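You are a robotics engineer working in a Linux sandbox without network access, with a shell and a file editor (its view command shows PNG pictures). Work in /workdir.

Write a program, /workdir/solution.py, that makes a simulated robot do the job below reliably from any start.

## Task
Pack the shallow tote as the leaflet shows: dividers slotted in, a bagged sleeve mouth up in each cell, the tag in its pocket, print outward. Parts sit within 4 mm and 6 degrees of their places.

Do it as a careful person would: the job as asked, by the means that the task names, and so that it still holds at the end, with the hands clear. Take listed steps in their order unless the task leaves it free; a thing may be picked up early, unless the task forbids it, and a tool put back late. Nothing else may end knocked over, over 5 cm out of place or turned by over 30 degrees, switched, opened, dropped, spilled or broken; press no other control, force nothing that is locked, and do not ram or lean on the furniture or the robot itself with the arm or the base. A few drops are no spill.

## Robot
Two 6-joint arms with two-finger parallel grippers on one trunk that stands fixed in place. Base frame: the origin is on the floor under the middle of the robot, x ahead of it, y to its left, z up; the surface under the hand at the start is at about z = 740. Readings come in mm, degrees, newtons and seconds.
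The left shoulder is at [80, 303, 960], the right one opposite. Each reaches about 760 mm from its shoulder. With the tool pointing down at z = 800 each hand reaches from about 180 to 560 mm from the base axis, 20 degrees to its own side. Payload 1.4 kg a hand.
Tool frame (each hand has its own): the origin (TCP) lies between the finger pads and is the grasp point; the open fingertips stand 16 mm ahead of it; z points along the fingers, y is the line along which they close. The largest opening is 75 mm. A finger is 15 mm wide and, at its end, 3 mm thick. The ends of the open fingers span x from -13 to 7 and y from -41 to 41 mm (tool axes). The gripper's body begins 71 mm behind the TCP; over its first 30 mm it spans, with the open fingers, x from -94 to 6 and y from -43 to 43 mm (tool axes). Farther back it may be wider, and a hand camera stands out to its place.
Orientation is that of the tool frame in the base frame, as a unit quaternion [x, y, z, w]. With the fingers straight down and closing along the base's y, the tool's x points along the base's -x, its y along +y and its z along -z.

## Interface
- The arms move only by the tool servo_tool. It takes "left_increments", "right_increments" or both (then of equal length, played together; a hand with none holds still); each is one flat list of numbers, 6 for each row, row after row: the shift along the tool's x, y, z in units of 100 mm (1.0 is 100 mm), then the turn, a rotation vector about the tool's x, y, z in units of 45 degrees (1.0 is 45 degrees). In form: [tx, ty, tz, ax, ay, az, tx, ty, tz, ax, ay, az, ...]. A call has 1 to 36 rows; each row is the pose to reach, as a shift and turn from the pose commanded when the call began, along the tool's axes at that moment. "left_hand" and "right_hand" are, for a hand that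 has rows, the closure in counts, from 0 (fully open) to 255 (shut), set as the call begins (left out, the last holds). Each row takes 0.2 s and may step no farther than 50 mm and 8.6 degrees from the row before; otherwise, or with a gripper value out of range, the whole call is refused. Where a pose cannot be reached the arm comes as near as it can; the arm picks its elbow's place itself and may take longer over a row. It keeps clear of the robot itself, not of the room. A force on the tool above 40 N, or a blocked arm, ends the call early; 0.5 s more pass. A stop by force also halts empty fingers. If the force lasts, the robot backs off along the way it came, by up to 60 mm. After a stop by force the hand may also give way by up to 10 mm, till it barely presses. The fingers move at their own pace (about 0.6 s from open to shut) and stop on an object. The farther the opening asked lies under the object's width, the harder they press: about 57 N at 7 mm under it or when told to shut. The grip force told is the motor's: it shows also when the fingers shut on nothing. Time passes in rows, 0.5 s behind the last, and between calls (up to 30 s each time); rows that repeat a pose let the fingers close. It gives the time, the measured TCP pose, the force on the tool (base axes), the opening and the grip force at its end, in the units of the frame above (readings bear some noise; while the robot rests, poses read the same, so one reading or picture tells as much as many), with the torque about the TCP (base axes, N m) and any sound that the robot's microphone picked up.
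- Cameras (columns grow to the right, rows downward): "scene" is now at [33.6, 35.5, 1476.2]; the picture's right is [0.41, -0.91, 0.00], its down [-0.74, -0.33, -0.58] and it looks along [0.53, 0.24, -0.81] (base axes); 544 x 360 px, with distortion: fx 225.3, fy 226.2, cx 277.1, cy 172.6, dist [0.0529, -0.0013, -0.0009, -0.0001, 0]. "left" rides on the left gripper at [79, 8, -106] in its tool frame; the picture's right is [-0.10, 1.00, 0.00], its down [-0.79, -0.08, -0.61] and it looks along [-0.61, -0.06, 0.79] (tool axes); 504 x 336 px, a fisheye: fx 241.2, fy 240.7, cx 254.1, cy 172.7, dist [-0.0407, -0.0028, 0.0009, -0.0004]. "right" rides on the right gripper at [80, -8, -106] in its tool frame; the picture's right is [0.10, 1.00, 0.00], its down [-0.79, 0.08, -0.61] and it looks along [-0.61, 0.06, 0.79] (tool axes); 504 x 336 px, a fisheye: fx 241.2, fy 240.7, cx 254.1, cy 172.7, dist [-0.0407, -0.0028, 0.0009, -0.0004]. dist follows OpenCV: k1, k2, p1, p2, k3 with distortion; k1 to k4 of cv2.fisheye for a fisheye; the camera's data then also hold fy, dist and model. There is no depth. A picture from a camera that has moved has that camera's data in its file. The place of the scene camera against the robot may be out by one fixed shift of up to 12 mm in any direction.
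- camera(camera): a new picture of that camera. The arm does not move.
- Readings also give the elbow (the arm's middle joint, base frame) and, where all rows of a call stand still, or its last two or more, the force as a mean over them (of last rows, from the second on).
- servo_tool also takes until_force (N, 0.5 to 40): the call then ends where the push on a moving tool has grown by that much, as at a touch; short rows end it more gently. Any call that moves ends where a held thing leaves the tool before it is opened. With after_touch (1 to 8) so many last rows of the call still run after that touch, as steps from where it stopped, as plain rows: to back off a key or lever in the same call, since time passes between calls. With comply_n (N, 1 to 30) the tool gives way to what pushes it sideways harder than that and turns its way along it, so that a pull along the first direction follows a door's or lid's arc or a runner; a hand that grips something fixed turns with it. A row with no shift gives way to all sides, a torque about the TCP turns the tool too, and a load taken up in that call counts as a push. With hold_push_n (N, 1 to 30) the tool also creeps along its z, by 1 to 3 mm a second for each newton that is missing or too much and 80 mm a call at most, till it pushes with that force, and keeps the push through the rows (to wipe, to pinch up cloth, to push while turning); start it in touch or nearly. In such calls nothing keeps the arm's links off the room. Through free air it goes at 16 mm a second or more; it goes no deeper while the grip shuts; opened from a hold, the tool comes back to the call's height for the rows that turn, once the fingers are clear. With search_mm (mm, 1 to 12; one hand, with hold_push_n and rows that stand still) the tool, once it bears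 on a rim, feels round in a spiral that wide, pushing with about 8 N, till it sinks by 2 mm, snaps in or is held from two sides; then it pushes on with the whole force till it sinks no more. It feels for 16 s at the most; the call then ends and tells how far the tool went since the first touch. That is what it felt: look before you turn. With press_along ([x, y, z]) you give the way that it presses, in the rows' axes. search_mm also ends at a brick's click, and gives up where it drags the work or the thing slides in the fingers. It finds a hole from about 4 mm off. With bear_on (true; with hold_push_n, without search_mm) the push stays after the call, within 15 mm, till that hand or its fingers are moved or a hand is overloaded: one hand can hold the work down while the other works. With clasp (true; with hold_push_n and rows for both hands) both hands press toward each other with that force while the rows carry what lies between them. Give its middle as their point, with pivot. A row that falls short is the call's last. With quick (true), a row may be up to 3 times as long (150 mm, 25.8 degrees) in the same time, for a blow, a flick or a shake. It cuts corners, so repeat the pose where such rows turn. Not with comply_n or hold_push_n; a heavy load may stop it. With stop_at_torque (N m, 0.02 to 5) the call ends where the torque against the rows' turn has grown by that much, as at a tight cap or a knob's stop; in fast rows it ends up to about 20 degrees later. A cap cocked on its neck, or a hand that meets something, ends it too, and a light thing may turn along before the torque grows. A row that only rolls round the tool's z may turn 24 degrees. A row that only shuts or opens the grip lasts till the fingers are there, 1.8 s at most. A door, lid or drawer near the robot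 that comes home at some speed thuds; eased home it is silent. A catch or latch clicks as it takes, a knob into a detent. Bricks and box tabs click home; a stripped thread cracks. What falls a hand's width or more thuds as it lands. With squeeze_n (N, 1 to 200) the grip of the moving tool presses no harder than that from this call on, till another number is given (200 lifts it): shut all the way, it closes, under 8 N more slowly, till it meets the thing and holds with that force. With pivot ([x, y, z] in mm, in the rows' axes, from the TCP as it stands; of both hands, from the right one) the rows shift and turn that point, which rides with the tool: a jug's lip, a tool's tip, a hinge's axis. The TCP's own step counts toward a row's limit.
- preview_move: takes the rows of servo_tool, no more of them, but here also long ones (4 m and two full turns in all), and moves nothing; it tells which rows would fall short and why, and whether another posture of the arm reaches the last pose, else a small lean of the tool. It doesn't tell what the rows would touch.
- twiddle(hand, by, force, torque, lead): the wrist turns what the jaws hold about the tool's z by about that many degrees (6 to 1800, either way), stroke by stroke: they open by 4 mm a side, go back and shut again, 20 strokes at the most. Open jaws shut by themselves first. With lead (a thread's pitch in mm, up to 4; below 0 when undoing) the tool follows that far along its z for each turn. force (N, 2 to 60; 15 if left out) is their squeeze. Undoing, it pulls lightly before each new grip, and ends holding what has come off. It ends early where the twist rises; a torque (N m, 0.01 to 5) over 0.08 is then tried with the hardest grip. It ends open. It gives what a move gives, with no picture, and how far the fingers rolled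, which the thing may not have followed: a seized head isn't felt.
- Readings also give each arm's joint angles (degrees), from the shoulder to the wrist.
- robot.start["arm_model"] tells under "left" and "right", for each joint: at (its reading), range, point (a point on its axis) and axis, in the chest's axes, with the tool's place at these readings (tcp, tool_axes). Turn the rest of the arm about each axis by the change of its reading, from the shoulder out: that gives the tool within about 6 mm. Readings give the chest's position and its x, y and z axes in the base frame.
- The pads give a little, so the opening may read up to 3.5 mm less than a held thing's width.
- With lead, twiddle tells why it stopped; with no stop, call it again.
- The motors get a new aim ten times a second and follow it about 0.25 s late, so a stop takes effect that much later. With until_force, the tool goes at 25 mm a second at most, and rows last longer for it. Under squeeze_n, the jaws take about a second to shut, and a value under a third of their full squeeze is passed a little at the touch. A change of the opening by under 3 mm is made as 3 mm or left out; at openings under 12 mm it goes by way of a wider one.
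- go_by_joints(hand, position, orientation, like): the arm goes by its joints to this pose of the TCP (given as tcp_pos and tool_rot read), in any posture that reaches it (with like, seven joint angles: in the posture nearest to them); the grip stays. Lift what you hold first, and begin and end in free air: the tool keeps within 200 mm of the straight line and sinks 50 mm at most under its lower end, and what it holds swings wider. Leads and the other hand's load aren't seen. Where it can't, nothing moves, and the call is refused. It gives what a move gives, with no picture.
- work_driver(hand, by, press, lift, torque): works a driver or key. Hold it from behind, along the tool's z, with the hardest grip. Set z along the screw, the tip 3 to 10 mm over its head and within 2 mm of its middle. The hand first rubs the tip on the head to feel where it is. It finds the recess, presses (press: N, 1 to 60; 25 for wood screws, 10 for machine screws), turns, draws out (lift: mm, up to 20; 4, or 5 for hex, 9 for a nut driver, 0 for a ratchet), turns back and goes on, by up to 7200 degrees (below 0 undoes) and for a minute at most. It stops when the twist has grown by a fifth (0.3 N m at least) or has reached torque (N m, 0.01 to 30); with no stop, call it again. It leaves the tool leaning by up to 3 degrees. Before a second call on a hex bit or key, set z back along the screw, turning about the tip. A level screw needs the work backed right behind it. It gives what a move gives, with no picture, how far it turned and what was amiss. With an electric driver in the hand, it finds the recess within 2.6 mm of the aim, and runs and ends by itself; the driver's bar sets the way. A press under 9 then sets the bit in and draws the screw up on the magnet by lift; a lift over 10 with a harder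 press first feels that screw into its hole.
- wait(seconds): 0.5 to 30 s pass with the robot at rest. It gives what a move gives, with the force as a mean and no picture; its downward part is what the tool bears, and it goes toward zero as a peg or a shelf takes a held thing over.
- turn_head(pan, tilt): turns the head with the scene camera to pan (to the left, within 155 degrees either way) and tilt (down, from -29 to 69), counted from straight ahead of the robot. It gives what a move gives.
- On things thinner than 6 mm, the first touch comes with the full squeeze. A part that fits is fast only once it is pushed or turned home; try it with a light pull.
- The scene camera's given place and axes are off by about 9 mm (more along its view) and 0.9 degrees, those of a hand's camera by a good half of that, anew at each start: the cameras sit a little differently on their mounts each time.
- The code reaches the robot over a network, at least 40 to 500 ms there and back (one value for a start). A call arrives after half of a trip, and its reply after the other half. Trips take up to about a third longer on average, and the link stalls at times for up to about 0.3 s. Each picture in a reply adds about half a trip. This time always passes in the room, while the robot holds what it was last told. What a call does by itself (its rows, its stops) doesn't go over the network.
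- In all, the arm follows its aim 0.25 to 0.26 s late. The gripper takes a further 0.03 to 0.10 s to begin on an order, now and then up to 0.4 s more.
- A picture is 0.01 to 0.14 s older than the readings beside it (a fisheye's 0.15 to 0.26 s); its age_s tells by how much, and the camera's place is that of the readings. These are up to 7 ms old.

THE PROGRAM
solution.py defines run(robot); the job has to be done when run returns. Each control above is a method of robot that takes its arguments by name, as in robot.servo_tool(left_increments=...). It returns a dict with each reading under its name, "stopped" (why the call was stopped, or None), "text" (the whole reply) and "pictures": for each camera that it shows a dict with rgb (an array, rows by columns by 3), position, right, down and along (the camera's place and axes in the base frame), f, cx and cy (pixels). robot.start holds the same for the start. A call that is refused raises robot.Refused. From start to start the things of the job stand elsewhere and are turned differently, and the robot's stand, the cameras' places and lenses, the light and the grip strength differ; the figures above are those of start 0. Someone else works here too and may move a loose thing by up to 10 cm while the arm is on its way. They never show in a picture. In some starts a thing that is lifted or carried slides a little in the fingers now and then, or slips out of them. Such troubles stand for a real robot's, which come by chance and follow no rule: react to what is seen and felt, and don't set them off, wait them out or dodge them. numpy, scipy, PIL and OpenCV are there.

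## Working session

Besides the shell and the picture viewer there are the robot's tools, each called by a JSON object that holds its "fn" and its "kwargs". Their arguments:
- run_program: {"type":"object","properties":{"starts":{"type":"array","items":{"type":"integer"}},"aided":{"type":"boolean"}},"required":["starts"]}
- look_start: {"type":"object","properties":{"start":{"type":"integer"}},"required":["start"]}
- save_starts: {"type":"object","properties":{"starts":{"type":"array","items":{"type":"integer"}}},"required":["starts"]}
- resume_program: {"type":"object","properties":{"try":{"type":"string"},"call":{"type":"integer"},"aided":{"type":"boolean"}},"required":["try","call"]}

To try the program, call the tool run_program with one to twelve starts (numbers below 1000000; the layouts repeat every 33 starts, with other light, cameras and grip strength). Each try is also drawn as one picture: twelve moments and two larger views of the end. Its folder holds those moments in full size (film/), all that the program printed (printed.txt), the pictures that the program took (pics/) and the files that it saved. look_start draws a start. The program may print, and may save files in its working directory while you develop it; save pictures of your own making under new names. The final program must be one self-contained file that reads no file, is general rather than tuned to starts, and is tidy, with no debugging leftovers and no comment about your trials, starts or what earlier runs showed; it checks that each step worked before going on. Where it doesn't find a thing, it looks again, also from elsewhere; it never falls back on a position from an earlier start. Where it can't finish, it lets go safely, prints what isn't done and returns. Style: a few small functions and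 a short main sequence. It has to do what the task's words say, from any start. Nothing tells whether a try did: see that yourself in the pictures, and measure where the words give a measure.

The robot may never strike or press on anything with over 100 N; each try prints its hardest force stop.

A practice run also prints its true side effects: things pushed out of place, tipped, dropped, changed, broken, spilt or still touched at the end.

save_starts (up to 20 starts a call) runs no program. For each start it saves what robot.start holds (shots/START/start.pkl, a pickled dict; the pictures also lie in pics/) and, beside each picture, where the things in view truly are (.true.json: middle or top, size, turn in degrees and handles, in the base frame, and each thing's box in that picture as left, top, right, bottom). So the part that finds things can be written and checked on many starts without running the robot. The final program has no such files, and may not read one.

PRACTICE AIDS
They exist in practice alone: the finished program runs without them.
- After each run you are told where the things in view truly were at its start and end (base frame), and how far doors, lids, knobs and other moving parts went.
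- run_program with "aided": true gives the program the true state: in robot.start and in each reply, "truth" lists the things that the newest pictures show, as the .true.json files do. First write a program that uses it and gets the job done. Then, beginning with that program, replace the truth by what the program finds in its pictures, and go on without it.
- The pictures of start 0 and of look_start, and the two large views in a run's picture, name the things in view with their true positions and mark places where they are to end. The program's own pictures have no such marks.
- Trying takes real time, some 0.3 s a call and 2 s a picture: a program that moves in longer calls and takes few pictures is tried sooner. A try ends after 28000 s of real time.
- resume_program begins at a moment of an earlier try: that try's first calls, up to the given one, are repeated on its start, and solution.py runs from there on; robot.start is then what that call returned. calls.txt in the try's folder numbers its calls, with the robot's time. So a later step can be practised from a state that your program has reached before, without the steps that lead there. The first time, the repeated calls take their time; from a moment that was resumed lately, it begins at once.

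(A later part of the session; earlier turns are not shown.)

{"fn": "run_program", "kwargs": {"starts": [9], "aided": true}}

```text
start 9: the program ran to its end; ended at 49 s after 36 calls; force stops 0; side effects: none; picture: runs/003_start9/film.png
truly, at the start (base frame, mm): shallow blue tote middle [411.0, -116.0, 770.0], turned -93.0 degrees; long divider middle [413.0, -316.0, 768.0], turned 2.0 degrees; cross divider middle [465.0, -362.0, 768.0], turned 2.0 degrees; cross divider middle [466.0, -410.0, 768.0], turned 2.0 degrees; cross divider middle [468.0, -458.0, 768.0], turned 2.0 degrees; green tote tag middle [302.0, -427.0, 783.0], turned -88.0 degrees; small bagged sleeve middle [446.0, 437.0, 755.0], turned 46.0 degrees; small bagged sleeve middle [232.0, 15.0, 755.0], turned 171.0 degrees; small bagged sleeve middle [275.0, 240.0, 755.0], turned 71.0 degrees; small bagged sleeve middle [366.0, 123.0, 755.0], turned -157.0 degrees; small bagged sleeve middle [357.0, 279.0, 755.0], turned 127.0 degrees; small bagged sleeve middle [469.0, 276.0, 755.0], turned 176.0 degrees; small bagged sleeve middle [540.0, 89.0, 755.0], turned 72.0 degrees; small bagged sleeve middle [258.0, 93.0, 755.0], turned -69.0 degrees; divider stand middle [413.0, -388.0, 753.0], turned -88.0 degrees
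truly, at the end (base frame, mm): shallow blue tote middle [508.0, -96.0, 770.0], turned -93.0 degrees; long divider middle [413.0, -316.0, 768.0], turned 2.0 degrees; cross divider middle [465.0, -362.0, 768.0], turned 2.0 degrees; cross divider middle [466.0, -410.0, 768.0], turned 2.0 degrees; cross divider middle [468.0, -458.0, 768.0], turned 2.0 degrees; green tote tag middle [302.0, -427.0, 783.0], turned -88.0 degrees; small bagged sleeve middle [446.0, 437.0, 755.0], turned 46.0 degrees; small bagged sleeve middle [232.0, 15.0, 755.0], turned 171.0 degrees; small bagged sleeve middle [275.0, 240.0, 755.0], turned 71.0 degrees; small bagged sleeve middle [366.0, 123.0, 755.0], turned -157.0 degrees; small bagged sleeve middle [357.0, 279.0, 755.0], turned 127.0 degrees; small bagged sleeve middle [469.0, 276.0, 755.0], turned 176.0 degrees; small bagged sleeve middle [540.0, 89.0, 755.0], turned 72.0 degrees; small bagged sleeve middle [258.0, 93.0, 755.0], turned -69.0 degrees; divider stand middle [413.0, -388.0, 753.0], turned -88.0 degrees; tote leaflet middle [728.0, -141.0, 873.0], turned -89.0 degrees
1: joint 4 at its end (1 is at the shoulder); short by 441.0 mm and 0.0 degrees; no clear posture reaches the last pose from here)', 'truth': [{'name': 'shallow blue tote', 'centre': [508.0, -96.0, 770.0], 'size': [300.0, 208.0, 60.0], 'yaw': -93.0, 'tilt': 0, 'foot_top_z': [740.0, 800.0]}, {'name': 'long divider', 'centre': [413.0, -316.0, 768.0], 'size': [274.0, 4.0, 40.0], 'yaw': 2.0, 'tilt': 0, 'foot_top_z': [748.0, 788.0]}, {'name': 'cross divider', 'centre': [465.0, -362.0, 768.0], 'size': [174.0, 4.0, 40.0], 'yaw': 2.0, 'tilt': 0, 'foot_top_z': [748.0, 788.0]}, {'name': 'cross divider', 'centre': [466.0, -410.0, 768.0], 'size': [174.0, 4.0, 40.0], 'yaw':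 2.0, 'tilt': 0, 'foot_top_z': [748.0, 788.0]}, {'name': 'cross divider', 'centre': [468.0, -458.0, 768.0], 'size': [174.0, 4.0, 40.0], 'yaw': 2.0, 'tilt': 0, 'foot_top_z': [748.0, 788.0]}, {'name': 'green tote tag', 'centre': [302.0, -427.0, 783.0], 'size': [74.0, 3.0, 70.0], 'yaw': -88.0, 'tilt': 0, 'foot_top_z': [748.0, 818.0]}, {'name': 'small bagged sleeve', 'centre': [446.0, 437.0, 755.0], 'size': [48.0, 48.0, 30.0], 'yaw': 46.0, 'tilt': 0, 'foot_top_z': [740.0, 770.0]}, {'name': 'small bagged sleeve', 'centre': [232.0, 15.0, 755.0], 'size': [48.0, 48.0, 30.0], 'yaw': 171.0, 'tilt': 0, 'foot_top_z': [740.0, 770.0]}, {'name': 'small bagged sleeve', 'centre': [275.0, 240.0, 755.0], 'size': [48.0, 48.0, 30.0], 'yaw': 71.0, 'tilt': 0, 'foot_top_z': [740.0, 770.0]}, {'name': 'small bagged sleeve', 'centre': [366.0, 123.0, 755.0], 'size': [48.0, 48.0, 30.0], 'yaw': -157.0, 'tilt': 0, 'foot_top_z': [740.0, 770.0]}, {'name': 'small bagged sleeve', 'centre': [357.0, 279.0, 755.0], 'size': [48.0, 48.0, 30.0], 'yaw': 127.0, 'tilt': 0, 'foot_top_z': [740.0, 770.0]}, {'name': 'small bagged sleeve', 'centre': [469.0, 276.0, 755.0], 'size': [48.0, 48.0, 30.0], 'yaw': 176.0, 'tilt': 0, 'foot_top_z': [740.0, 770.0]}, {'name': 'small bagged sleeve', 'centre': [540.0, 89.0, 755.0], 'size': [48.0, 48.0, 30.0], 'yaw': 72.0, 'tilt': 0, 'foot_top_z': [740.0, 770.0]}, {'name': 'small bagged sleeve', 'centre': [258.0, 93.0, 755.0], 'size': [48.0, 48.0, 30.0], 'yaw': -69.0, 'tilt': 0, 'foot_top_z': [740.0, 770.0]}, {'name': 'divider stand', 'centre': [413.0, -388.0, 753.0], 'size': [190.0, 305.0, 26.0], 'yaw': -88.0, 'tilt': 0, 'foot_top_z': [740.0, 766.0]}, {'name': 'tote leaflet', 'centre': [728.0, -141.0, 873.0], 'size': [420.0, 193.0, 265.0], 'yaw': -89.0, 'tilt': 0, 'foot_top_z': [740.0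, 1005.0]}], 'pictures': {}}
```

```bash
cd /workdir/runs/003_start9; ls . pics film | head -120; cut -c1-260 printed.txt | head -90; head -20 calls.txt | cut -c1-200
```

```text
.:
calls.txt
film
film.png
pics
printed.txt
snap000_scene_.pkl
snap001_right_tote.pkl
snap002_right_tote.pkl
snap003_right_tote.pkl
snap004_right_tote.pkl
snap005_right_tote.pkl
snap006_right_tote.pkl
snap007_right_leaf.pkl
snap008_right_leaf.pkl
snap009_right_leaf.pkl
snap010_right_stand.pkl
snap011_right_stand.pkl
snap012_right_stand.pkl
snap013_right_stand.pkl
snap014_left_sl.pkl
snap015_left_sl.pkl
snap016_left_sl.pkl
solution.py

film:
00_0s.png
01_3s.png
02_8s.png
03_8s.png
04_15s.png
05_21s.png
06_27s.png
07_33s.png
08_42s.png
09_42s.png
10_48s.png
11_49s.png

pics:
000_left.json
000_left.png
000_right.json
000_right.png
000_scene.json
000_scene.png
002_scene.json
002_scene.png
004_right.json
004_right.png
006_right.json
006_right.png
009_right.json
009_right.png
011_right.json
011_right.png
014_right.json
014_right.png
016_right.json
016_right.png
020_right.json
020_right.png
022_right.json
022_right.png
025_right.json
025_right.png
027_right.json
027_right.png
030_right.json
030_right.png
032_right.json
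032_right.png
035_right.json
035_right.png
037_left.json
037_left.png
039_left.json
039_left.png
042_left.json
042_left.png
/workdir/runs/003_start9 ['.link', 'solution.py', 'printed.txt', 'pics'] True
left go [ 250.  450. 1000.] err [ 3.   3.6 -2.5] [-0.6  0.  -0.2] F [-0.6, -0.3, -0.3] w 74.9 None []
clock: 2.3
left_tcp_pos: [253.0, 453.6, 997.5]
left_tool_rot: [-0.002, 1.0, 0.005, 0.0]
left_ft_force: [-0.6, -0.3, -0.3]
left_wrist_torque: [0.08, -0.03, -0.01]
left_gripper_width: 74.9
left_finger_force: 0.1
left_joint angles: [-32.7, 2.0, 0.0, 98.6, 79.1, 90.5, -32.5]
left_elbow: [85.1, 316.1, 1224.0]
right_tcp_pos: [261.5, -462.5, 1004.8]
right_tool_rot: [0.001, 1.0, -0.012, 0.0]
right_ft_force: [0.2, -0.2, -0.2]
right_wrist_torque: [0.0, 0.0, 0.0]
right_gripper_width: 74.9
right_finger_force: 0.2
right_joint angles: [-32.9, 4.4, 0.0, 94.4, 80.4, 91.2, -32.7]
right_elbow: [93.9, -322.0, 1222.9]
left joints allow a turn about the tool's z of: [80.0, -160.0]
chest position: [-0.2, -0.1, 959.9]
chest axes: [[1.0, 0.0, 0.0], [0.0, 1.0, 0.0], [0.0, 0.0, 1.0]]
head pan, tilt: [-0.5, 61.3]
dict_keys(['stopped', 'text', 'clock', 'left_tcp_pos', 'left_tool_rot', 'left_ft_force', 'left_wrist_torque', 'left_gripper_width', 'left_finger_force', 'left_joint angles', 'left_elbow', 'right_tcp_pos', 'right_tool_rot', 'right_ft_force', 'right_wrist_torque
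taken dict_keys(['stopped', 'text', 'taken', 'truth', 'pictures'])
right go [ 411. -116.  950.] err [-0.1 -0.1  2.8] [ 0.1 -0.3 -0.1] F [-2.9, -0.9, -1.7] w 74.9 None []
right go [ 350. -116.  880.] err [-0.5 -0.9 -1.6] [0.2 0.3 0. ] F [2.2, 1.6, -0.3] w 74.9 None []
right go [ 300. -116.  830.] err [ 1.5 -5.1 -1.6] [0.5 0.6 0. ] F [5.4, 1.5, 0.0] w 74.9 None []
right go [ 420. -116.  830.] err [ 0.1 -0.1  2.7] [ 0.  -0.2 -0.1] F [-3.3, -1.6, -0.1] w 74.9 None []
right go [ 411. -116.  860.] err [-1.  -0.8 -2.5] [-0.4  0.2  0.3] F [2.0, 2.2, -0.5] w 74.9 None []
right go [411. -60. 830.] err [-2.1  0.2  2. ] [-0.2  0.  -0.1] F [-2.1, -2.1, 0.1] w 74.9 None []
right go [ 411. -116.  900.] err [ 2.6  2.3 -3.7] [-0.1 -0.1 -0.2] F [3.2, 1.8, -1.0] w 74.9 None []
right go [ 500. -116.  900.] err [-0.1  0.8 -3. ] [ 0.1  0.7 -0. ] F [0.8, 0.8, -0.6] w 74.9 None []
right go [ 540. -200.  900.] err [-1.4 -0.6  1.8] [ 0.5  0.2 -0.1] F [-2.5, 0.1, -0.2] w 74.9 None []
right go [540.   0. 900.] err [-0.5 -0.2  1.6] [-0.4 -0.  -0.2] F [-10.1, -8.0, -1.4] w 74.9 None []
right go [ 413. -388.  920.] err [ 0.7 -2.2  2.6] [ 0.  -0.3  0.3] F [-2.7, 0.7, -0.6] w 74.9 None []
right go [ 280. -420.  860.] err [2.6 0.1 0.9] [-0.1  0.3  0.2] F [1.1, -0.5, 0.4] w 74.9 None []
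right go [ 413. -388.  860.] err [-1.3 -1.2  0.3] [0.1 0.1 0.4] F [-8.9, -0.1, -0.1] w 74.9 None []
right go [ 413. -388.  860.] err [ 0.2  1.4 -2.1] [ 0.4  0.3 -0.4] F [3.2, -1.7, -0.2] w 74.9 None []
left go [357. 279. 850.] err [-4.1  0.4  0.5] [0.3 0.2 0. ] F [-0.4, 0.9, 0.6] w 74.9 None []
left go [357. 279. 790.] err [ 0.9 -0.1  0.9] [ 0.2 -0.3  0.1] F [4.0, 1.0, -0.5] w 74.9 None []
left go [380. 279. 820.] err [ 0.1 -0.8  1.6] [-0.2 -0.4  0.2] F [-9.5, 0.4, 3.0] w 74.9 None []
{'stopped': None, 'text': 'left hand would fall short: row 1 (row 1: joint 4 at its end (1 is at the shoulder); short by 441.0 mm and 0.0 degrees; no clear posture reaches the last pose from here)', 'left hand would fall short': 'row 1 (row 1: joint 4 at its e
1 2.3 s servo_tool
2 2.5 s camera
3 5.6 s servo_tool
4 5.8 s camera
5 7.5 s servo_tool
6 7.7 s camera
7 9.2 s servo_tool
8 9.4 s camera
9 11.1 s servo_tool
10 11.3 s camera
11 14.9 s servo_tool
12 15.2 s camera
13 16.6 s servo_tool
14 16.9 s camera
15 20.6 s servo_tool
16 22.9 s servo_tool
17 23.1 s camera
18 24.8 s servo_tool
19 25.0 s camera
20 27.1 s servo_tool
```

```bash
cd /workdir; cat > dev/mont.py <<'E'
import sys,cv2,numpy as np,os
def mont(ims,cols,out,scale=1.,labels=None):
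    ims=[cv2.resize(i,None,fx=scale,fy=scale,interpolation=cv2.INTER_CUBIC if scale>=1 else cv2.INTER_AREA) for i in ims]
    h=max(i.shape[0] for i in ims); w=max(i.shape[1] for i in ims)
    rows=(len(ims)+cols-1)//cols
    M=np.zeros((rows*h,cols*w,3),np.uint8)
    for k,i in enumerate(ims):
        if labels: cv2.putText(i,str(labels[k]),(3,14),0,.5,(0,255,255),1)
        M[k//cols*h:k//cols*h+i.shape[0],k%cols*w:k%cols*w+i.shape[1]]=i
    cv2.imwrite(out,M)
if __name__=='__main__':
    cols=int(sys.argv[1]); sc=float(sys.argv[2]); fs=sys.argv[3:]
    mont([cv2.imread(f) for f in fs],cols,'/tmp/a.png',sc,[os.path.basename(f) for f in fs])
E
cd runs/003_start9/pics; python3 ../../../dev/mont.py 2 1.6 004_right.png 006_right.png 009_right.png 011_right.png 014_right.png 016_right.png
```

```text
(no output)
```

View /tmp/a.png

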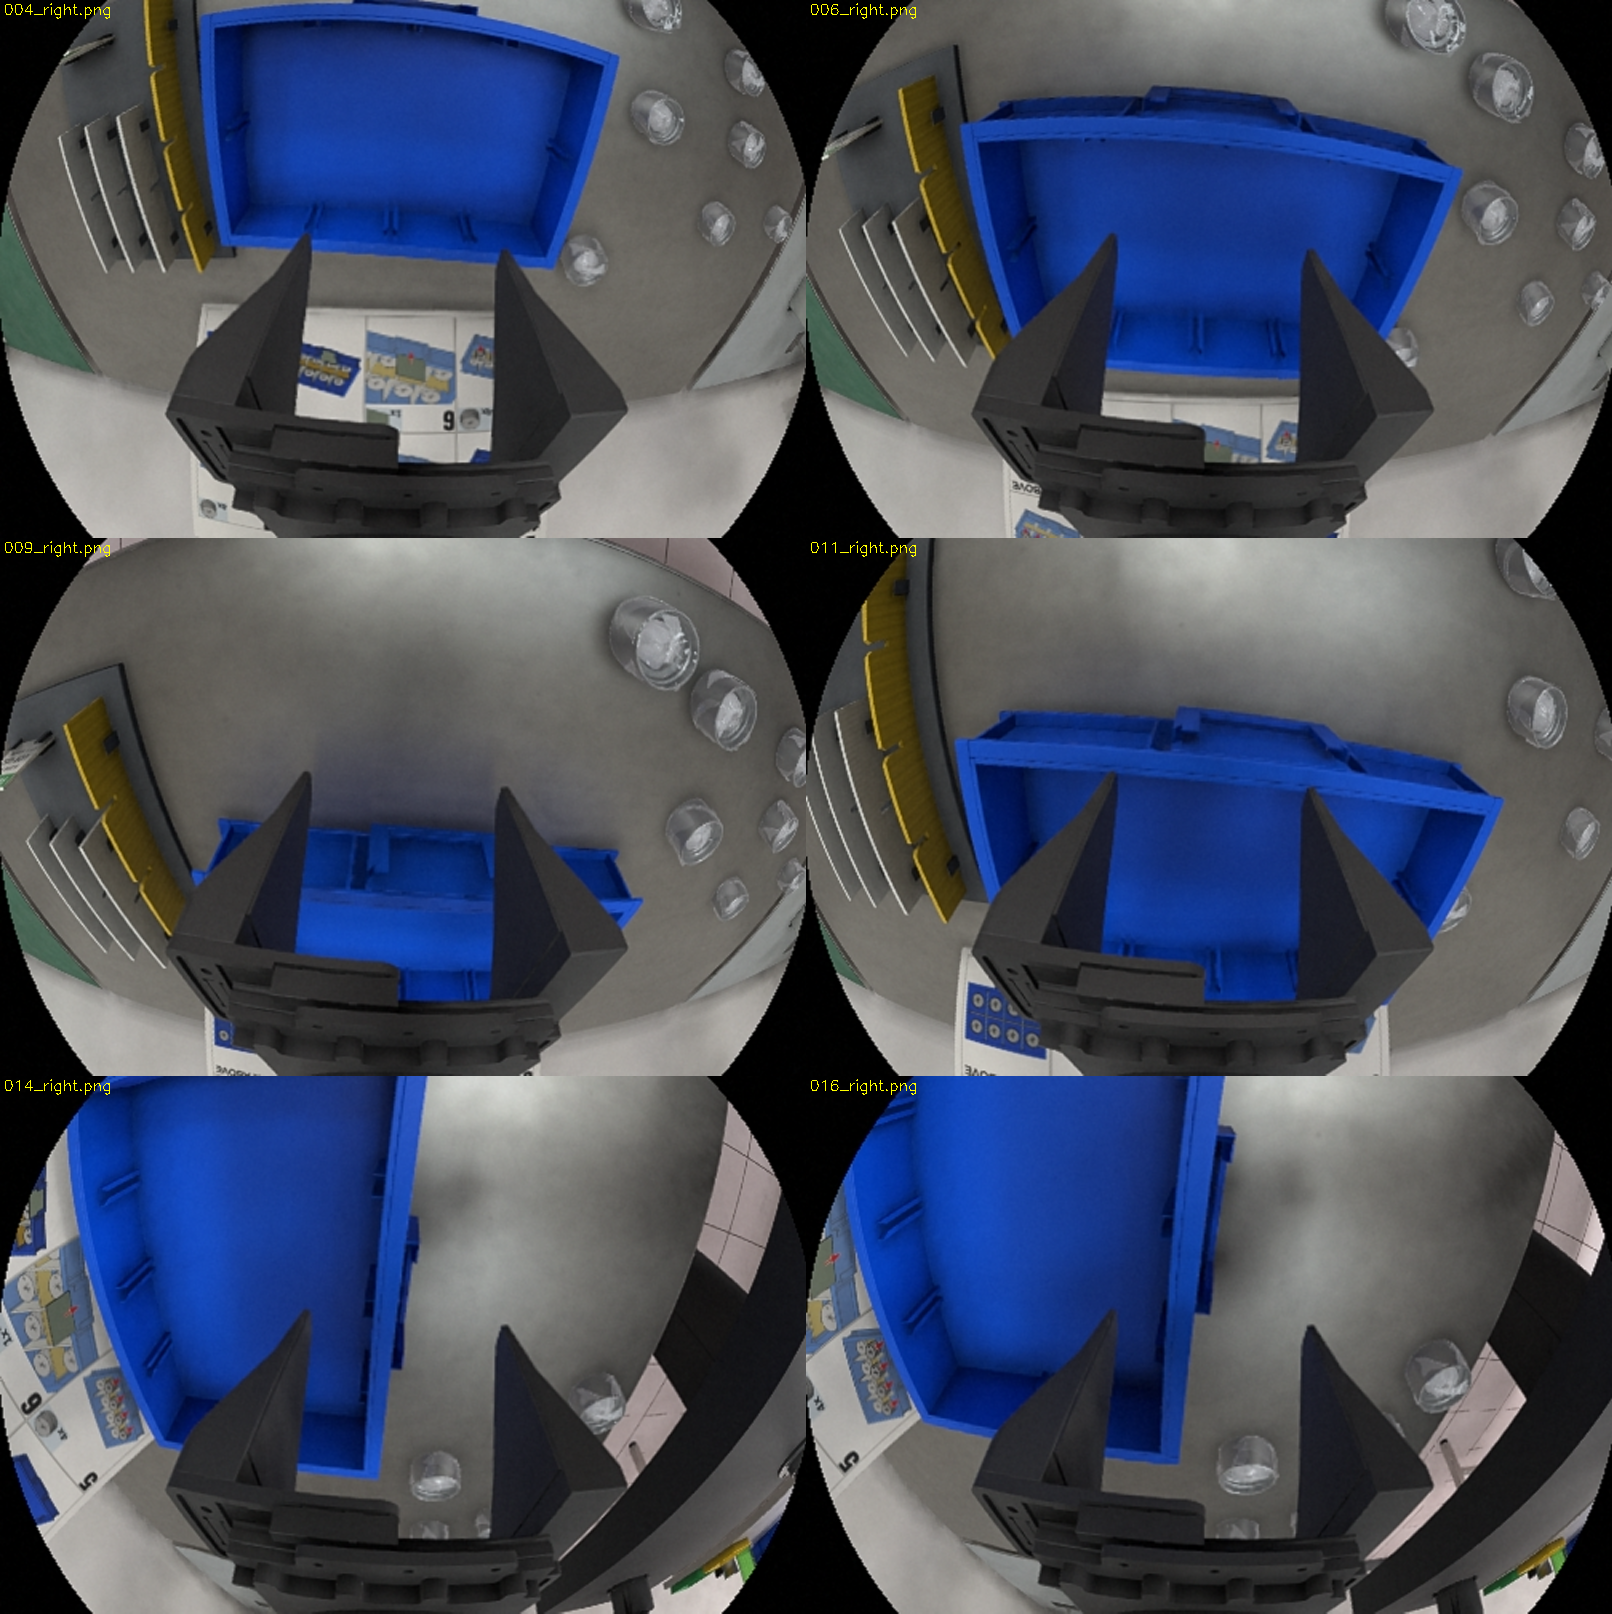

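```bash
cd /workdir/runs/003_start9/pics; python3 - <<'E'
import cv2,sys
sys.path.insert(0,'/workdir/dev')
from mont import mont
ims=[cv2.imread(f)[::-1,::-1].copy() for f in ['020_right.png','022_right.png','025_right.png']]
mont([i[100:,30:-30] for i in ims[:1]]+[i[100:,30:-30] for i in ims[2:]],1,'/tmp/a.png',3.2)
E
python3 -c "
import cv2,sys
sys.path.insert(0,'/workdir/dev')
from mont import mont
fs=['027_right.png','030_right.png','032_right.png','035_right.png','037_left.png','042_left.png']
mont([cv2.imread(f) for f in fs],2,'/tmp/b.png',1.6,fs)"
```

```text
(no output)
```

View /tmp/a.png

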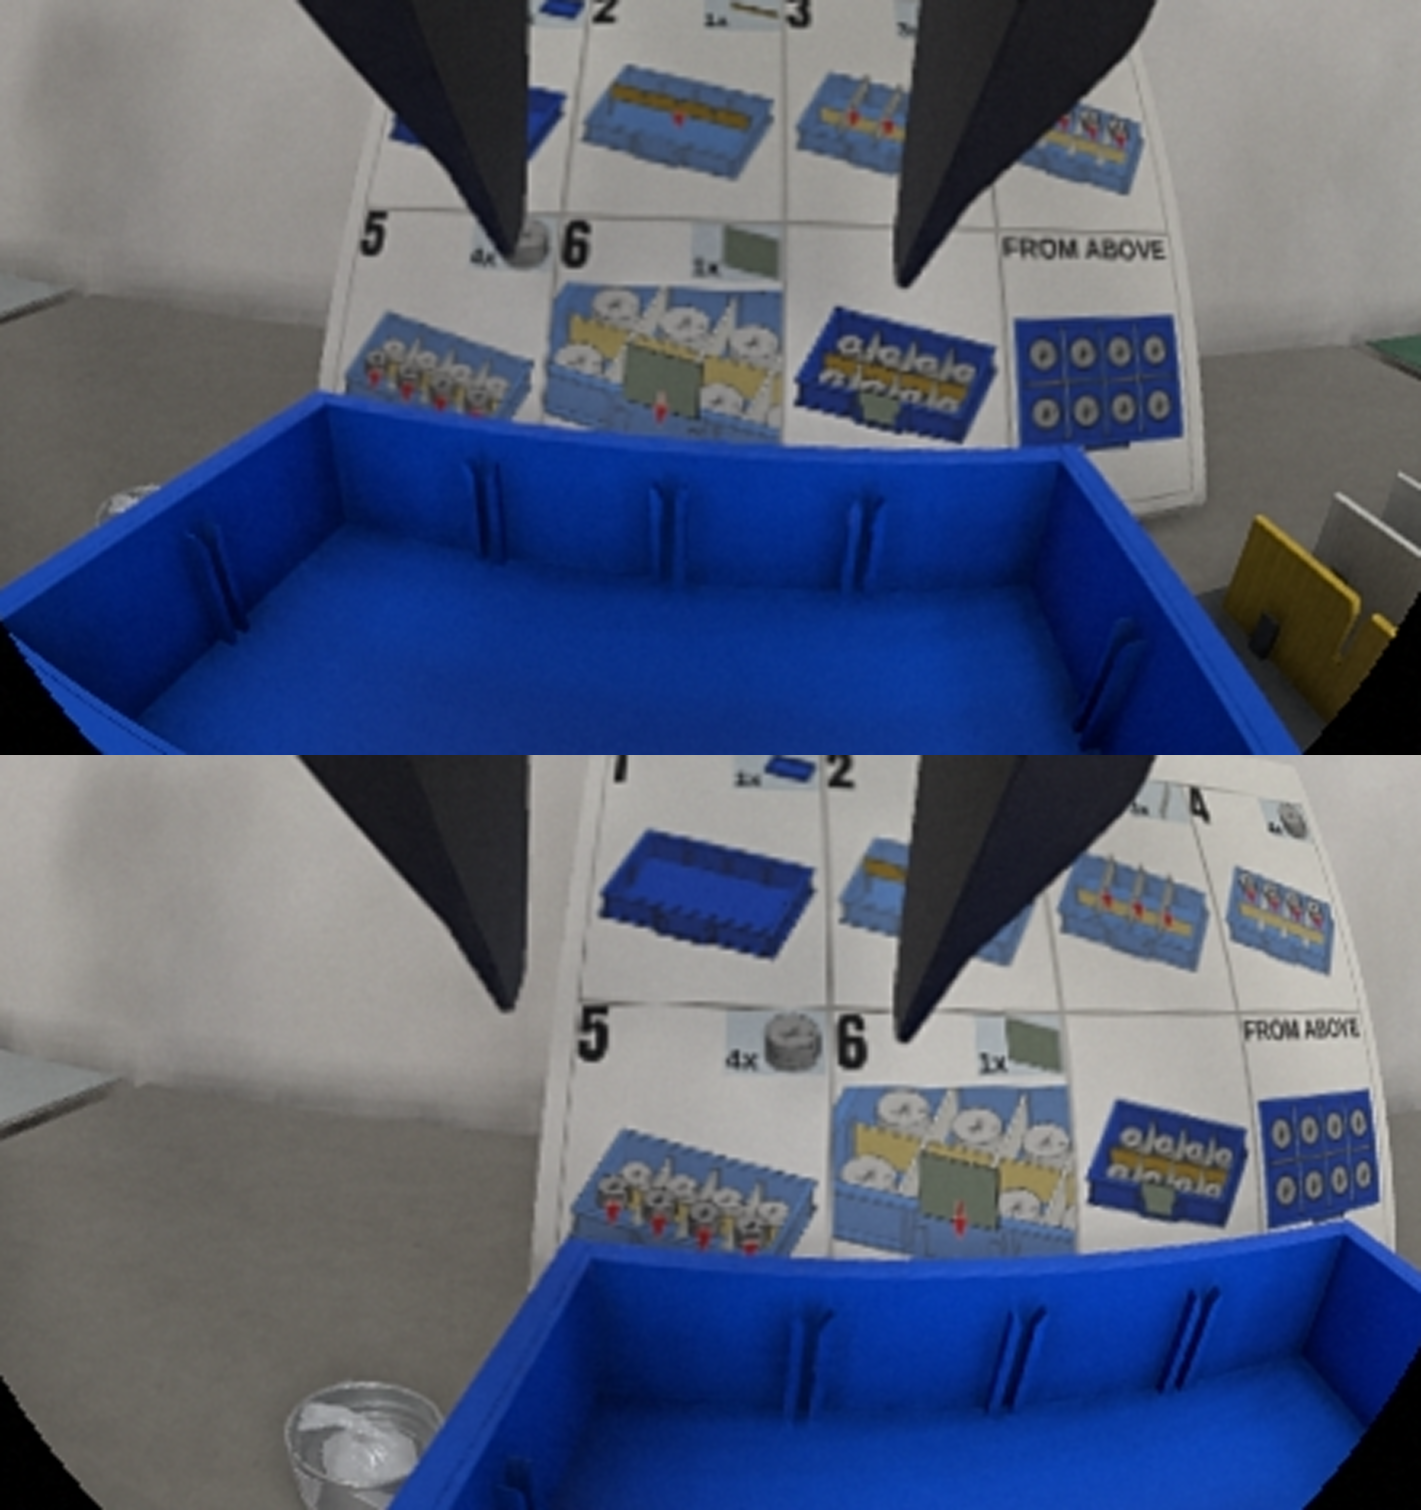

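View /tmp/b.png

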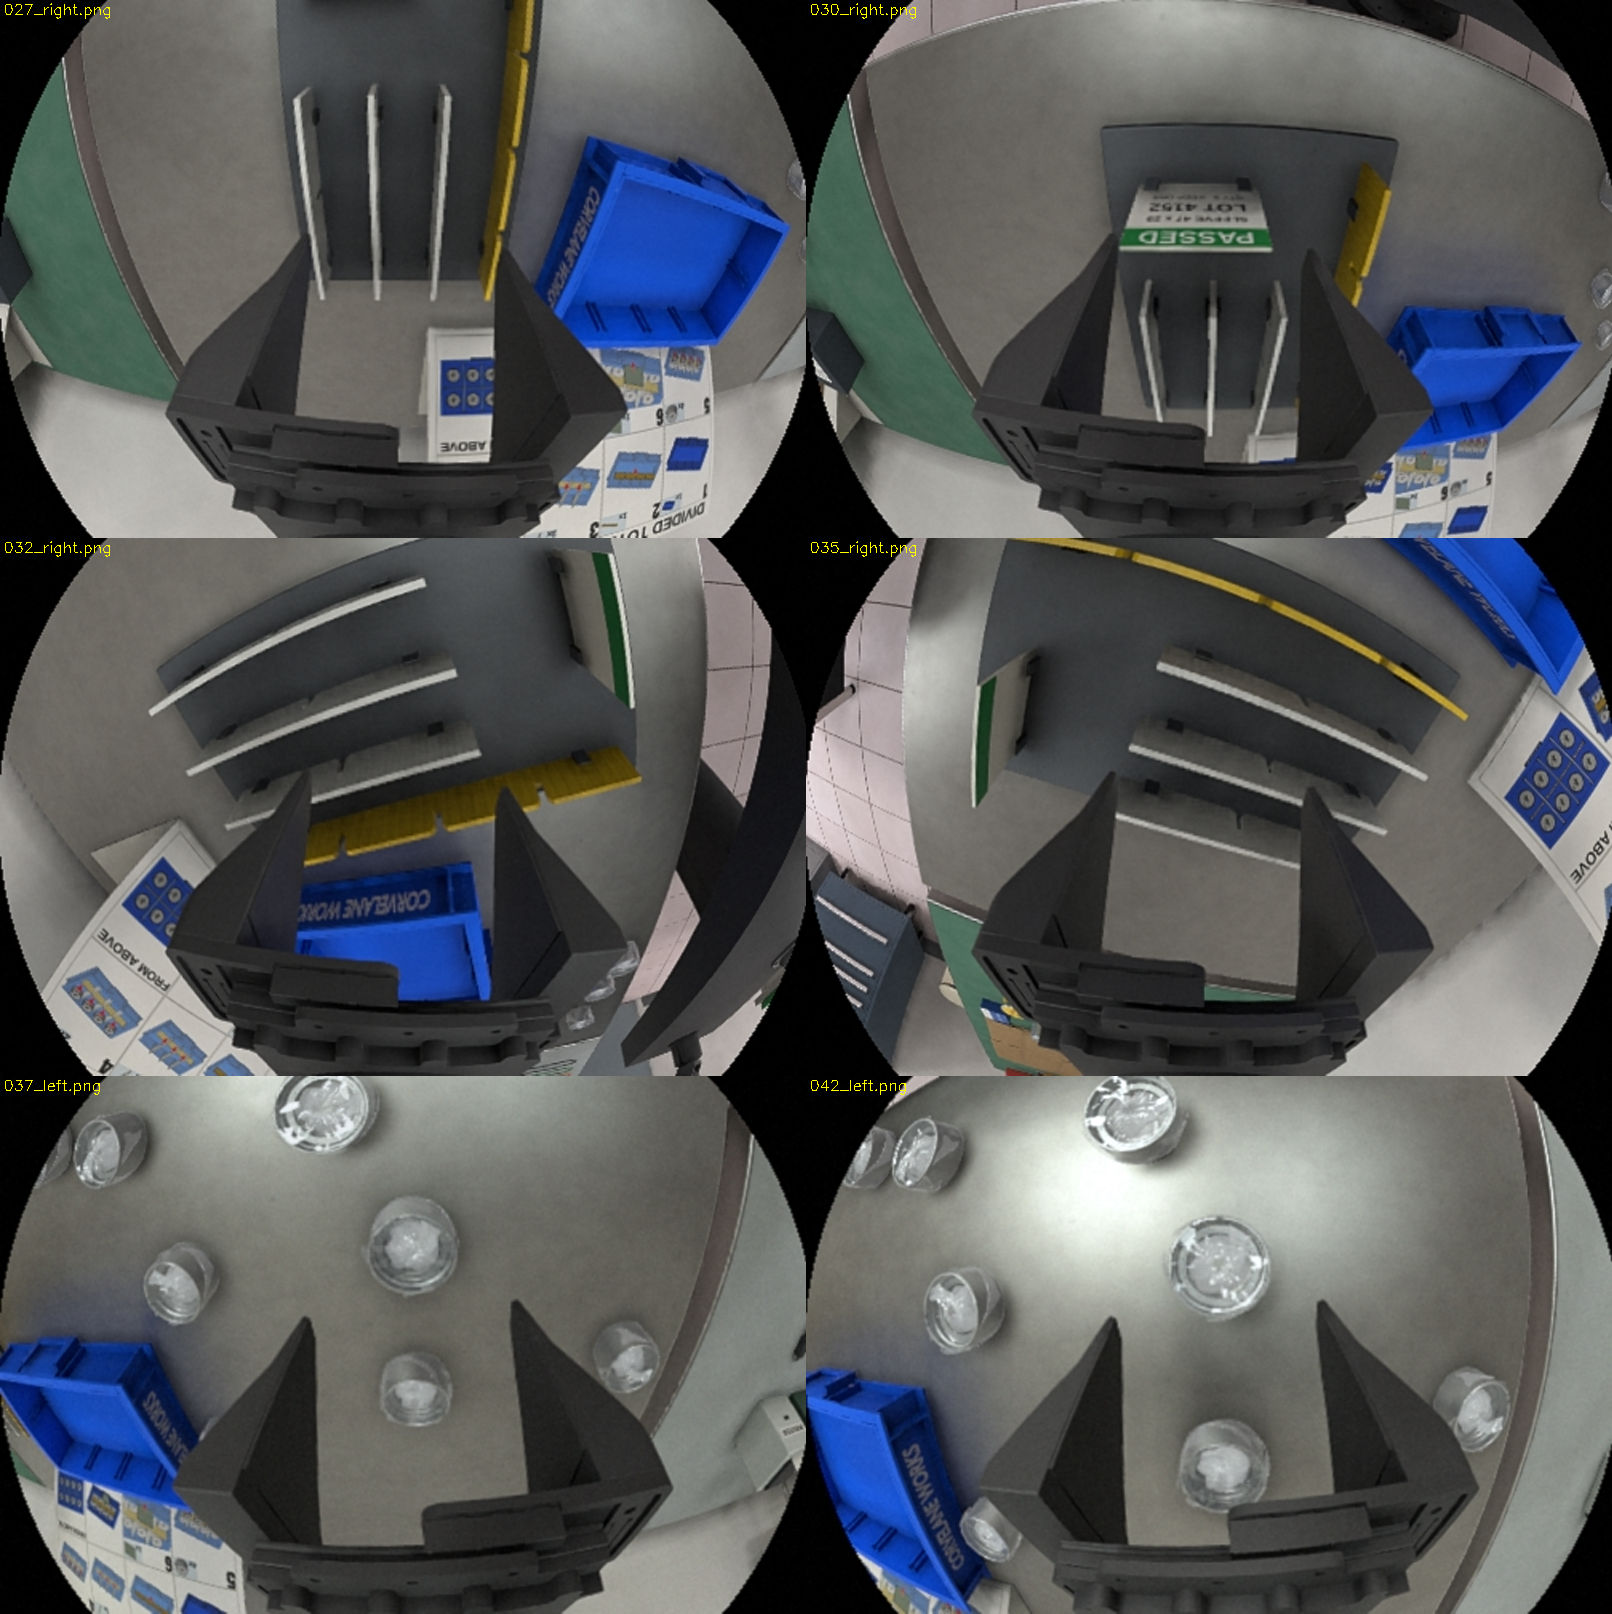

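```bash
cd /workdir; cat > /tmp/k.py <<'E'
import pickle,numpy as np
from scipy.spatial.transform import Rotation as Rot
np.set_printoptions(precision=2,suppress=True,linewidth=160)
def zero(m):
    # undo readings
    P=np.array(m['point']);A=np.array(m['axis']);q=np.array(m['at'])
    T=np.eye(4);T[:3,:3]=np.array(m['tool_axes']).T;T[:3,3]=m['tcp']
    tgt=np.array([0,0,0,90,90,90,0.])
    G=np.eye(4);out=[]
    for j in [0,1,3,4,5,6]:
        out.append(np.r_[(G@np.r_[P[j],1])[:3],G[:3,:3]@A[j]])
        R=Rot.from_rotvec(A[j]/np.linalg.norm(A[j])*(tgt[j]-q[j]),degrees=True).as_matrix()
        S=np.eye(4);S[:3,:3]=R;S[:3,3]=P[j]-R@P[j];G=G@S
    return np.array(out),G@T
for h in ['left','right']:
    o=[zero(pickle.load(open(f'shots/{s}/start.pkl','rb'))['arm_model'][h]) for s in range(33)]
    print(np.mean([a for a,b in o],0)); print(np.std([a for a,b in o],0).max()); print(np.mean([b for a,b in o],0).round(4), np.std([b for a,b in o],0).max())
for s in range(0,33,4):
    d=pickle.load(open(f'shots/{s}/start.pkl','rb'))
    for h in ['left','right']:
        R=Rot.from_quat(d[h+'_tool_rot']).as_matrix();p=d['pictures'][h]
        print(s,h,R.T@(p['position']-d[h+'_tcp_pos']),(R.T@p['along']*100),(R.T@p['right']*100),p['f'],p['fy'],p['cx'],p['cy'],p['dist']*100,p['rgb'].shape)
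    p=d['pictures']['scene'];print('   scene',p['position'],p['f'],p['cx'],p['cy'],p['dist'],p['rgb'].shape,p['model'])
E
python3 /tmp/k.py
```

```text
[[ 60.   300.   -40.9    0.     0.    -1.  ]
 [ 80.   299.97  -0.     0.     1.     0.  ]
 [ 80.   299.97 263.99   0.     1.    -0.  ]
 [325.   299.98 323.99   0.     1.    -0.  ]
 [364.5  300.   250.     1.    -0.     0.  ]
 [325.   300.   214.69   0.     0.     1.  ]]
0.03770454718956094
[[ -1.     0.    -0.   281.  ]
 [ -0.     1.    -0.   300.  ]
 [ -0.    -0.    -1.    83.71]
 [  0.     0.     0.     1.  ]] 0.03467814418884034
[[  60.   -300.    -40.9     0.      0.      1.  ]
 [  80.   -299.98   -0.     -0.      1.      0.  ]
 [  80.   -299.97  264.     -0.      1.     -0.  ]
 [ 325.   -299.97  324.     -0.      1.     -0.  ]
 [ 364.49 -300.    250.     -1.     -0.      0.  ]
 [ 325.   -300.    214.7    -0.     -0.     -1.  ]]
0.035913542423126624
[[  -1.     -0.     -0.    280.99]
 [  -0.      1.     -0.   -299.99]
 [   0.     -0.     -1.     83.69]
 [   0.      0.      0.      1.  ]] 0.03733599798224377
0 left [  79.65    8.91 -106.15] [-60.98  -5.98  79.03] [-9.78 99.52  0.01] 241.2 240.7 254.1 172.7 [-4.07 -0.28  0.09 -0.04] (336, 504, 3)
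0 right [  79.75   -7.56 -106.1 ] [-61.03   5.99  78.99] [ 9.69 99.53 -0.06] 241.2 240.7 254.1 172.7 [-4.07 -0.28  0.09 -0.04] (336, 504, 3)
   scene [  33.6   35.5 1476.2] 225.3 277.1 172.6 [ 0.05 -0.   -0.   -0.    0.  ] (360, 544, 3) radial
4 left [  78.53    6.97 -106.42] [-61.    -5.85  79.03] [-9.5  99.55  0.04] 241.2 240.7 254.1 172.7 [-4.07 -0.28  0.09 -0.04] (336, 504, 3)
4 right [  79.54   -7.7  -106.23] [-61.15   6.09  78.89] [ 9.94 99.5   0.03] 241.2 240.7 254.1 172.7 [-4.07 -0.28  0.09 -0.04] (336, 504, 3)
   scene [  30.    21.  1467.8] 220.0 277.1 172.6 [ 0.05 -0.   -0.   -0.    0.  ] (360, 544, 3) radial
8 left [  78.82    7.21 -105.97] [-61.04  -5.87  78.99] [-9.59 99.54 -0.01] 241.2 240.7 254.1 172.7 [-4.07 -0.28  0.09 -0.04] (336, 504, 3)
8 right [  79.24   -7.79 -106.25] [-61.01   6.23  78.99] [ 9.96 99.5  -0.13] 241.2 240.7 254.1 172.7 [-4.07 -0.28  0.09 -0.04] (336, 504, 3)
   scene [  24.5   32.8 1466.9] 205.3 277.1 172.6 [ 0.05 -0.   -0.   -0.    0.  ] (360, 544, 3) radial
12 left [  80.41    8.01 -105.93] [-61.02  -5.88  79.01] [-9.8  99.52 -0.18] 241.2 240.7 254.1 172.7 [-4.07 -0.28  0.09 -0.04] (336, 504, 3)
12 right [  79.68   -7.83 -106.32] [-60.98   6.01  79.02] [ 9.75 99.52 -0.02] 241.2 240.7 254.1 172.7 [-4.07 -0.28  0.09 -0.04] (336, 504, 3)
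   scene [  32.3   13.1 1468.4] 287.4 277.1 172.6 [ 0.05 -0.   -0.   -0.    0.  ] (360, 544, 3) radial
16 left [  78.35    8.42 -106.3 ] [-60.68  -5.95  79.25] [-9.76 99.52  0.01] 241.2 240.7 254.1 172.7 [-4.07 -0.28  0.09 -0.04] (336, 504, 3)
16 right [  79.67   -7.43 -106.18] [-60.84   6.06  79.13] [ 9.66 99.53 -0.18] 241.2 240.7 254.1 172.7 [-4.07 -0.28  0.09 -0.04] (336, 504, 3)
   scene [  34.8    1.4 1469.9] 267.4 277.1 172.6 [ 0.05 -0.   -0.   -0.    0.  ] (360, 544, 3) radial
20 left [  80.09    7.19 -106.48] [-60.84  -6.04  79.14] [-9.61 99.54  0.21] 241.2 240.7 254.1 172.7 [-4.07 -0.28  0.09 -0.04] (336, 504, 3)
20 right [  79.21   -8.13 -106.2 ] [-60.82   6.02  79.15] [ 9.94 99.51  0.07] 241.2 240.7 254.1 172.7 [-4.07 -0.28  0.09 -0.04] (336, 504, 3)
   scene [  35.4   -4.  1470.3] 283.9 277.1 172.6 [ 0.05 -0.   -0.   -0.    0.  ] (360, 544, 3) radial
24 left [  79.91    9.12 -106.27] [-60.9   -6.15  79.08] [-9.72 99.53  0.25] 241.2 240.7 254.1 172.7 [-4.07 -0.28  0.09 -0.04] (336, 504, 3)
24 right [  79.25   -7.7  -106.33] [-60.86   5.93  79.12] [ 9.88 99.52  0.15] 241.2 240.7 254.1 172.7 [-4.07 -0.28  0.09 -0.04] (336, 504, 3)
   scene [  30.2    2.  1465.6] 240.6 277.1 172.6 [ 0.05 -0.   -0.   -0.    0.  ] (360, 544, 3) radial
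28 left [  79.99    8.95 -106.24] [-60.89  -5.94  79.1 ] [-9.74 99.52 -0.03] 241.2 240.7 254.1 172.7 [-4.07 -0.28  0.09 -0.04] (336, 504, 3)
28 right [  79.89   -7.75 -106.33] [-60.93   6.12  79.05] [ 9.74 99.52 -0.19] 241.2 240.7 254.1 172.7 [-4.07 -0.28  0.09 -0.04] (336, 504, 3)
   scene [  38.9   -1.  1473.7] 219.7 277.1 172.6 [ 0.05 -0.   -0.   -0.    0.  ] (360, 544, 3) radial
32 left [  80.85    7.14 -106.22] [-60.94  -5.97  79.06] [-9.63 99.54  0.1 ] 241.2 240.7 254.1 172.7 [-4.07 -0.28  0.09 -0.04] (336, 504, 3)
32 right [  79.76   -8.33 -106.29] [-61.     5.96  79.01] [ 9.9  99.51  0.13] 241.2 240.7 254.1 172.7 [-4.07 -0.28  0.09 -0.04] (336, 504, 3)
   scene [  42.9    5.8 1478.4] 255.0 277.1 172.6 [ 0.05 -0.   -0.   -0.    0.  ] (360, 544, 3) radial
```

```bash
cd /workdir; cat > dev/kin.py <<'E'
import numpy as np, cv2
from scipy.spatial.transform import Rotation as Rot

TABLE = 740.
FLIP = np.diag([-1., 1., -1.])
SIDE = {'left': 1., 'right': -1.}

def pose(p=(0, 0, 0), R=None):
    T = np.eye(4)
    T[:3, 3] = p
    if R is not None:
        T[:3, :3] = R
    return T

def turn(axes, *angles):
    return Rot.from_euler(axes, angles if len(angles) > 1 else angles[0], degrees=True).as_matrix()

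def downward(yaw=0., lean=0., roll=0.):
    return turn('ZYX', yaw, -lean, roll) @ FLIP

def inv(T):
    return pose(-T[:3, :3].T @ T[:3, 3], T[:3, :3].T)

def apply(T, P):
    return np.asarray(P, float) @ T[:3, :3].T + T[:3, 3]

def twist(v):
    return pose(v[:3], Rot.from_rotvec(v[3:], degrees=True).as_matrix())

def untwist(T):
    return np.r_[T[:3, 3], Rot.from_matrix(T[:3, :3]).as_rotvec(degrees=True)]

UPPER, FORE, FORE_BEND, WRIST = 264., np.hypot(245., 60.), np.degrees(np.arctan2(60., 245.)), 74.
TIP = np.array([44., 0., 166.3])

def forward(hand, q):
    az, a, b, c, side, roll = q
    s = lambda d: np.array([np.sin(np.radians(d)), 0., np.cos(np.radians(d))])
    w = np.array([20., 0., 960.]) + UPPER * s(a) + FORE * s(a + b - FORE_BEND) + WRIST * s(a + b + c)
    Z = turn('Z', az)
    R = Z @ turn('YXZ', a + b + c - 180., side, roll) @ FLIP
    return pose(np.array([60., 300. * SIDE[hand], 0.]) + Z @ w + R @ TIP, R)

def inverse(hand, T):
    w = T[:3, 3] - T[:3, :3] @ TIP - [60., 300. * SIDE[hand], 960.]
    az = np.degrees(np.arctan2(w[1], w[0]))
    pitch, side, roll = Rot.from_matrix(turn('Z', -az) @ T[:3, :3] @ FLIP).as_euler('YXZ', degrees=True)
    r = np.hypot(w[0], w[1]) - 20. + WRIST * np.sin(np.radians(pitch))
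    z = w[2] + WRIST * np.cos(np.radians(pitch))
    d = np.hypot(r, z)
    bend = np.arccos(np.clip((d * d - UPPER ** 2 - FORE ** 2) / (2 * UPPER * FORE), -1, 1))
    a = np.degrees(np.arctan2(r, z) - np.arctan2(FORE * np.sin(bend), UPPER + FORE * np.cos(bend)))
    b = np.degrees(bend) + FORE_BEND
    return np.array([az, a, b, 180. + pitch - a - b, side, roll]), UPPER + FORE - d

def read(r, h):
    return pose(r[h + '_tcp_pos'], Rot.from_quat(r[h + '_tool_rot']).as_matrix())

def cam_pose(pic):
    U, _, V = np.linalg.svd(np.array([pic['right'], pic['down'], pic['along']]).T)
    return pose(pic['position'], U @ V)

def project(pic, P):
    """Pixels of points given in the camera's frame."""
    P = np.asarray(P, float)
    k = pic['dist']
    rho = np.maximum(np.hypot(P[..., 0], P[..., 1]), 1e-9)
    if pic['model'] == 'fisheye':
        t = np.arctan2(rho, P[..., 2])
        u = np.minimum(t, 1.6) ** 2
        g = t * (1 + u * (k[0] + u * (k[1] + u * (k[2] + u * k[3])))) / rho
        x, y = P[..., 0] * g, P[..., 1] * g
    else:
        z = np.maximum(P[..., 2], rho / 3)
        a, b = P[..., 0] / z, P[..., 1] / z
        u = a * a + b * b
        g = 1 + u * (k[0] + u * (k[1] + u * k[4]))
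        x = a * g + 2 * k[2] * a * b + k[3] * (u + 2 * a * a)
        y = b * g + k[2] * (u + 2 * b * b) + 2 * k[3] * a * b
    return np.stack([pic['cx'] + pic['f'] * x, pic['cy'] + pic['fy'] * y], -1)
E
cat > /tmp/k.py <<'E'
import sys,pickle; sys.path.insert(0,'/workdir/dev')
from kin import *
np.set_printoptions(precision=2,suppress=True,linewidth=160)
for s in range(0,33,8):
    d=pickle.load(open(f'shots/{s}/start.pkl','rb'))
    for h in ['left','right']:
        T=read(d,h); q,m=inverse(h,T); print(q,d[h+'_joint angles'],untwist(inv(T)@forward(h,q)))
for lean in [0,10,20,30,40,45,50]:
    print(lean,[max(r for r in range(200,800) if inverse('left',pose([60+r,300,z],downward(0,lean)))[1]>8) for z in [760,790,850,900]], [min(r for r in range(100,800) if abs(inverse('left',pose([60+r,300,z],downward(0,lean)))[0][3])<86 and inverse('left',pose([60+r,300,z],downward(0,lean)))[0][2]<170) for z in [760,790,850,900]])
E
python3 /tmp/k.py
```

```text
[ 9.43  1.89 96.5  81.31  0.41 -9.89] [-9.5, 1.9, 0.0, 96.5, 81.4, 90.4, -9.9] [ 0.  0.  0. -0. -0. -0.]
[-11.15   6.97 100.41  73.01  -1.01  11.03] [-11.1, 7.0, 0.0, 100.4, 73.0, 91.0, -11.0] [-0.  0. -0. -0. -0.  0.]
[ 52.64   2.79  99.22  77.31   0.81 -52.64] [-52.7, 2.8, 0.0, 99.2, 77.3, 90.7, -52.7] [-0.  0. -0.  0.  0.  0.]
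[ 48.69  26.31  74.85  78.65   0.47 -48.57] [48.7, 26.3, 0.0, 74.8, 78.6, 89.6, 48.6] [ 0.  0.  0.  0. -0. -0.]
[-12.28   8.3   88.74  82.56   0.32  12.28] [12.3, 8.4, 0.0, 88.6, 82.7, 90.3, 12.3] [ 0. -0.  0.  0.  0. -0.]
[-24.33   5.47 101.97  72.61  -1.28  24.33] [-24.4, 5.5, 0.0, 102.0, 72.6, 91.2, -24.3] [-0. -0.  0.  0. -0. -0.]
[-28.09  10.36  91.16  78.44   0.41  27.86] [28.0, 10.3, 0.0, 91.2, 78.4, 90.3, 27.8] [ 0.  0.  0. -0. -0.  0.]
[-30.09   5.33  89.03  84.97  -0.94  29.76] [-30.0, 5.4, 0.0, 88.9, 85.0, 91.0, -29.8] [-0.  0.  0.  0. -0.  0.]
[ 40.89   5.03 102.09  72.87   0.89 -40.78] [-40.9, 5.0, 0.0, 102.1, 72.9, 90.9, -40.7] [-0.  0.  0. -0. -0.  0.]
[ 33.02  19.15  84.51  75.68   0.39 -33.02] [33.0, 19.1, 0.0, 84.5, 75.6, 89.6, 33.0] [-0.  0. -0. -0. -0.  0.]
0 [482, 479, 467, 451] [100, 100, 100, 100]
10 [524, 521, 508, 492] [116, 100, 100, 100]
20 [567, 564, 551, 535] [160, 141, 100, 100]
30 [609, 606, 595, 580] [205, 191, 100, 100]
40 [648, 647, 638, 625] [247, 239, 100, 100]
45 [667, 666, 658, 647] [266, 262, 100, 100]
50 [683, 683, 677, 667] [283, 282, 100, 100]
```

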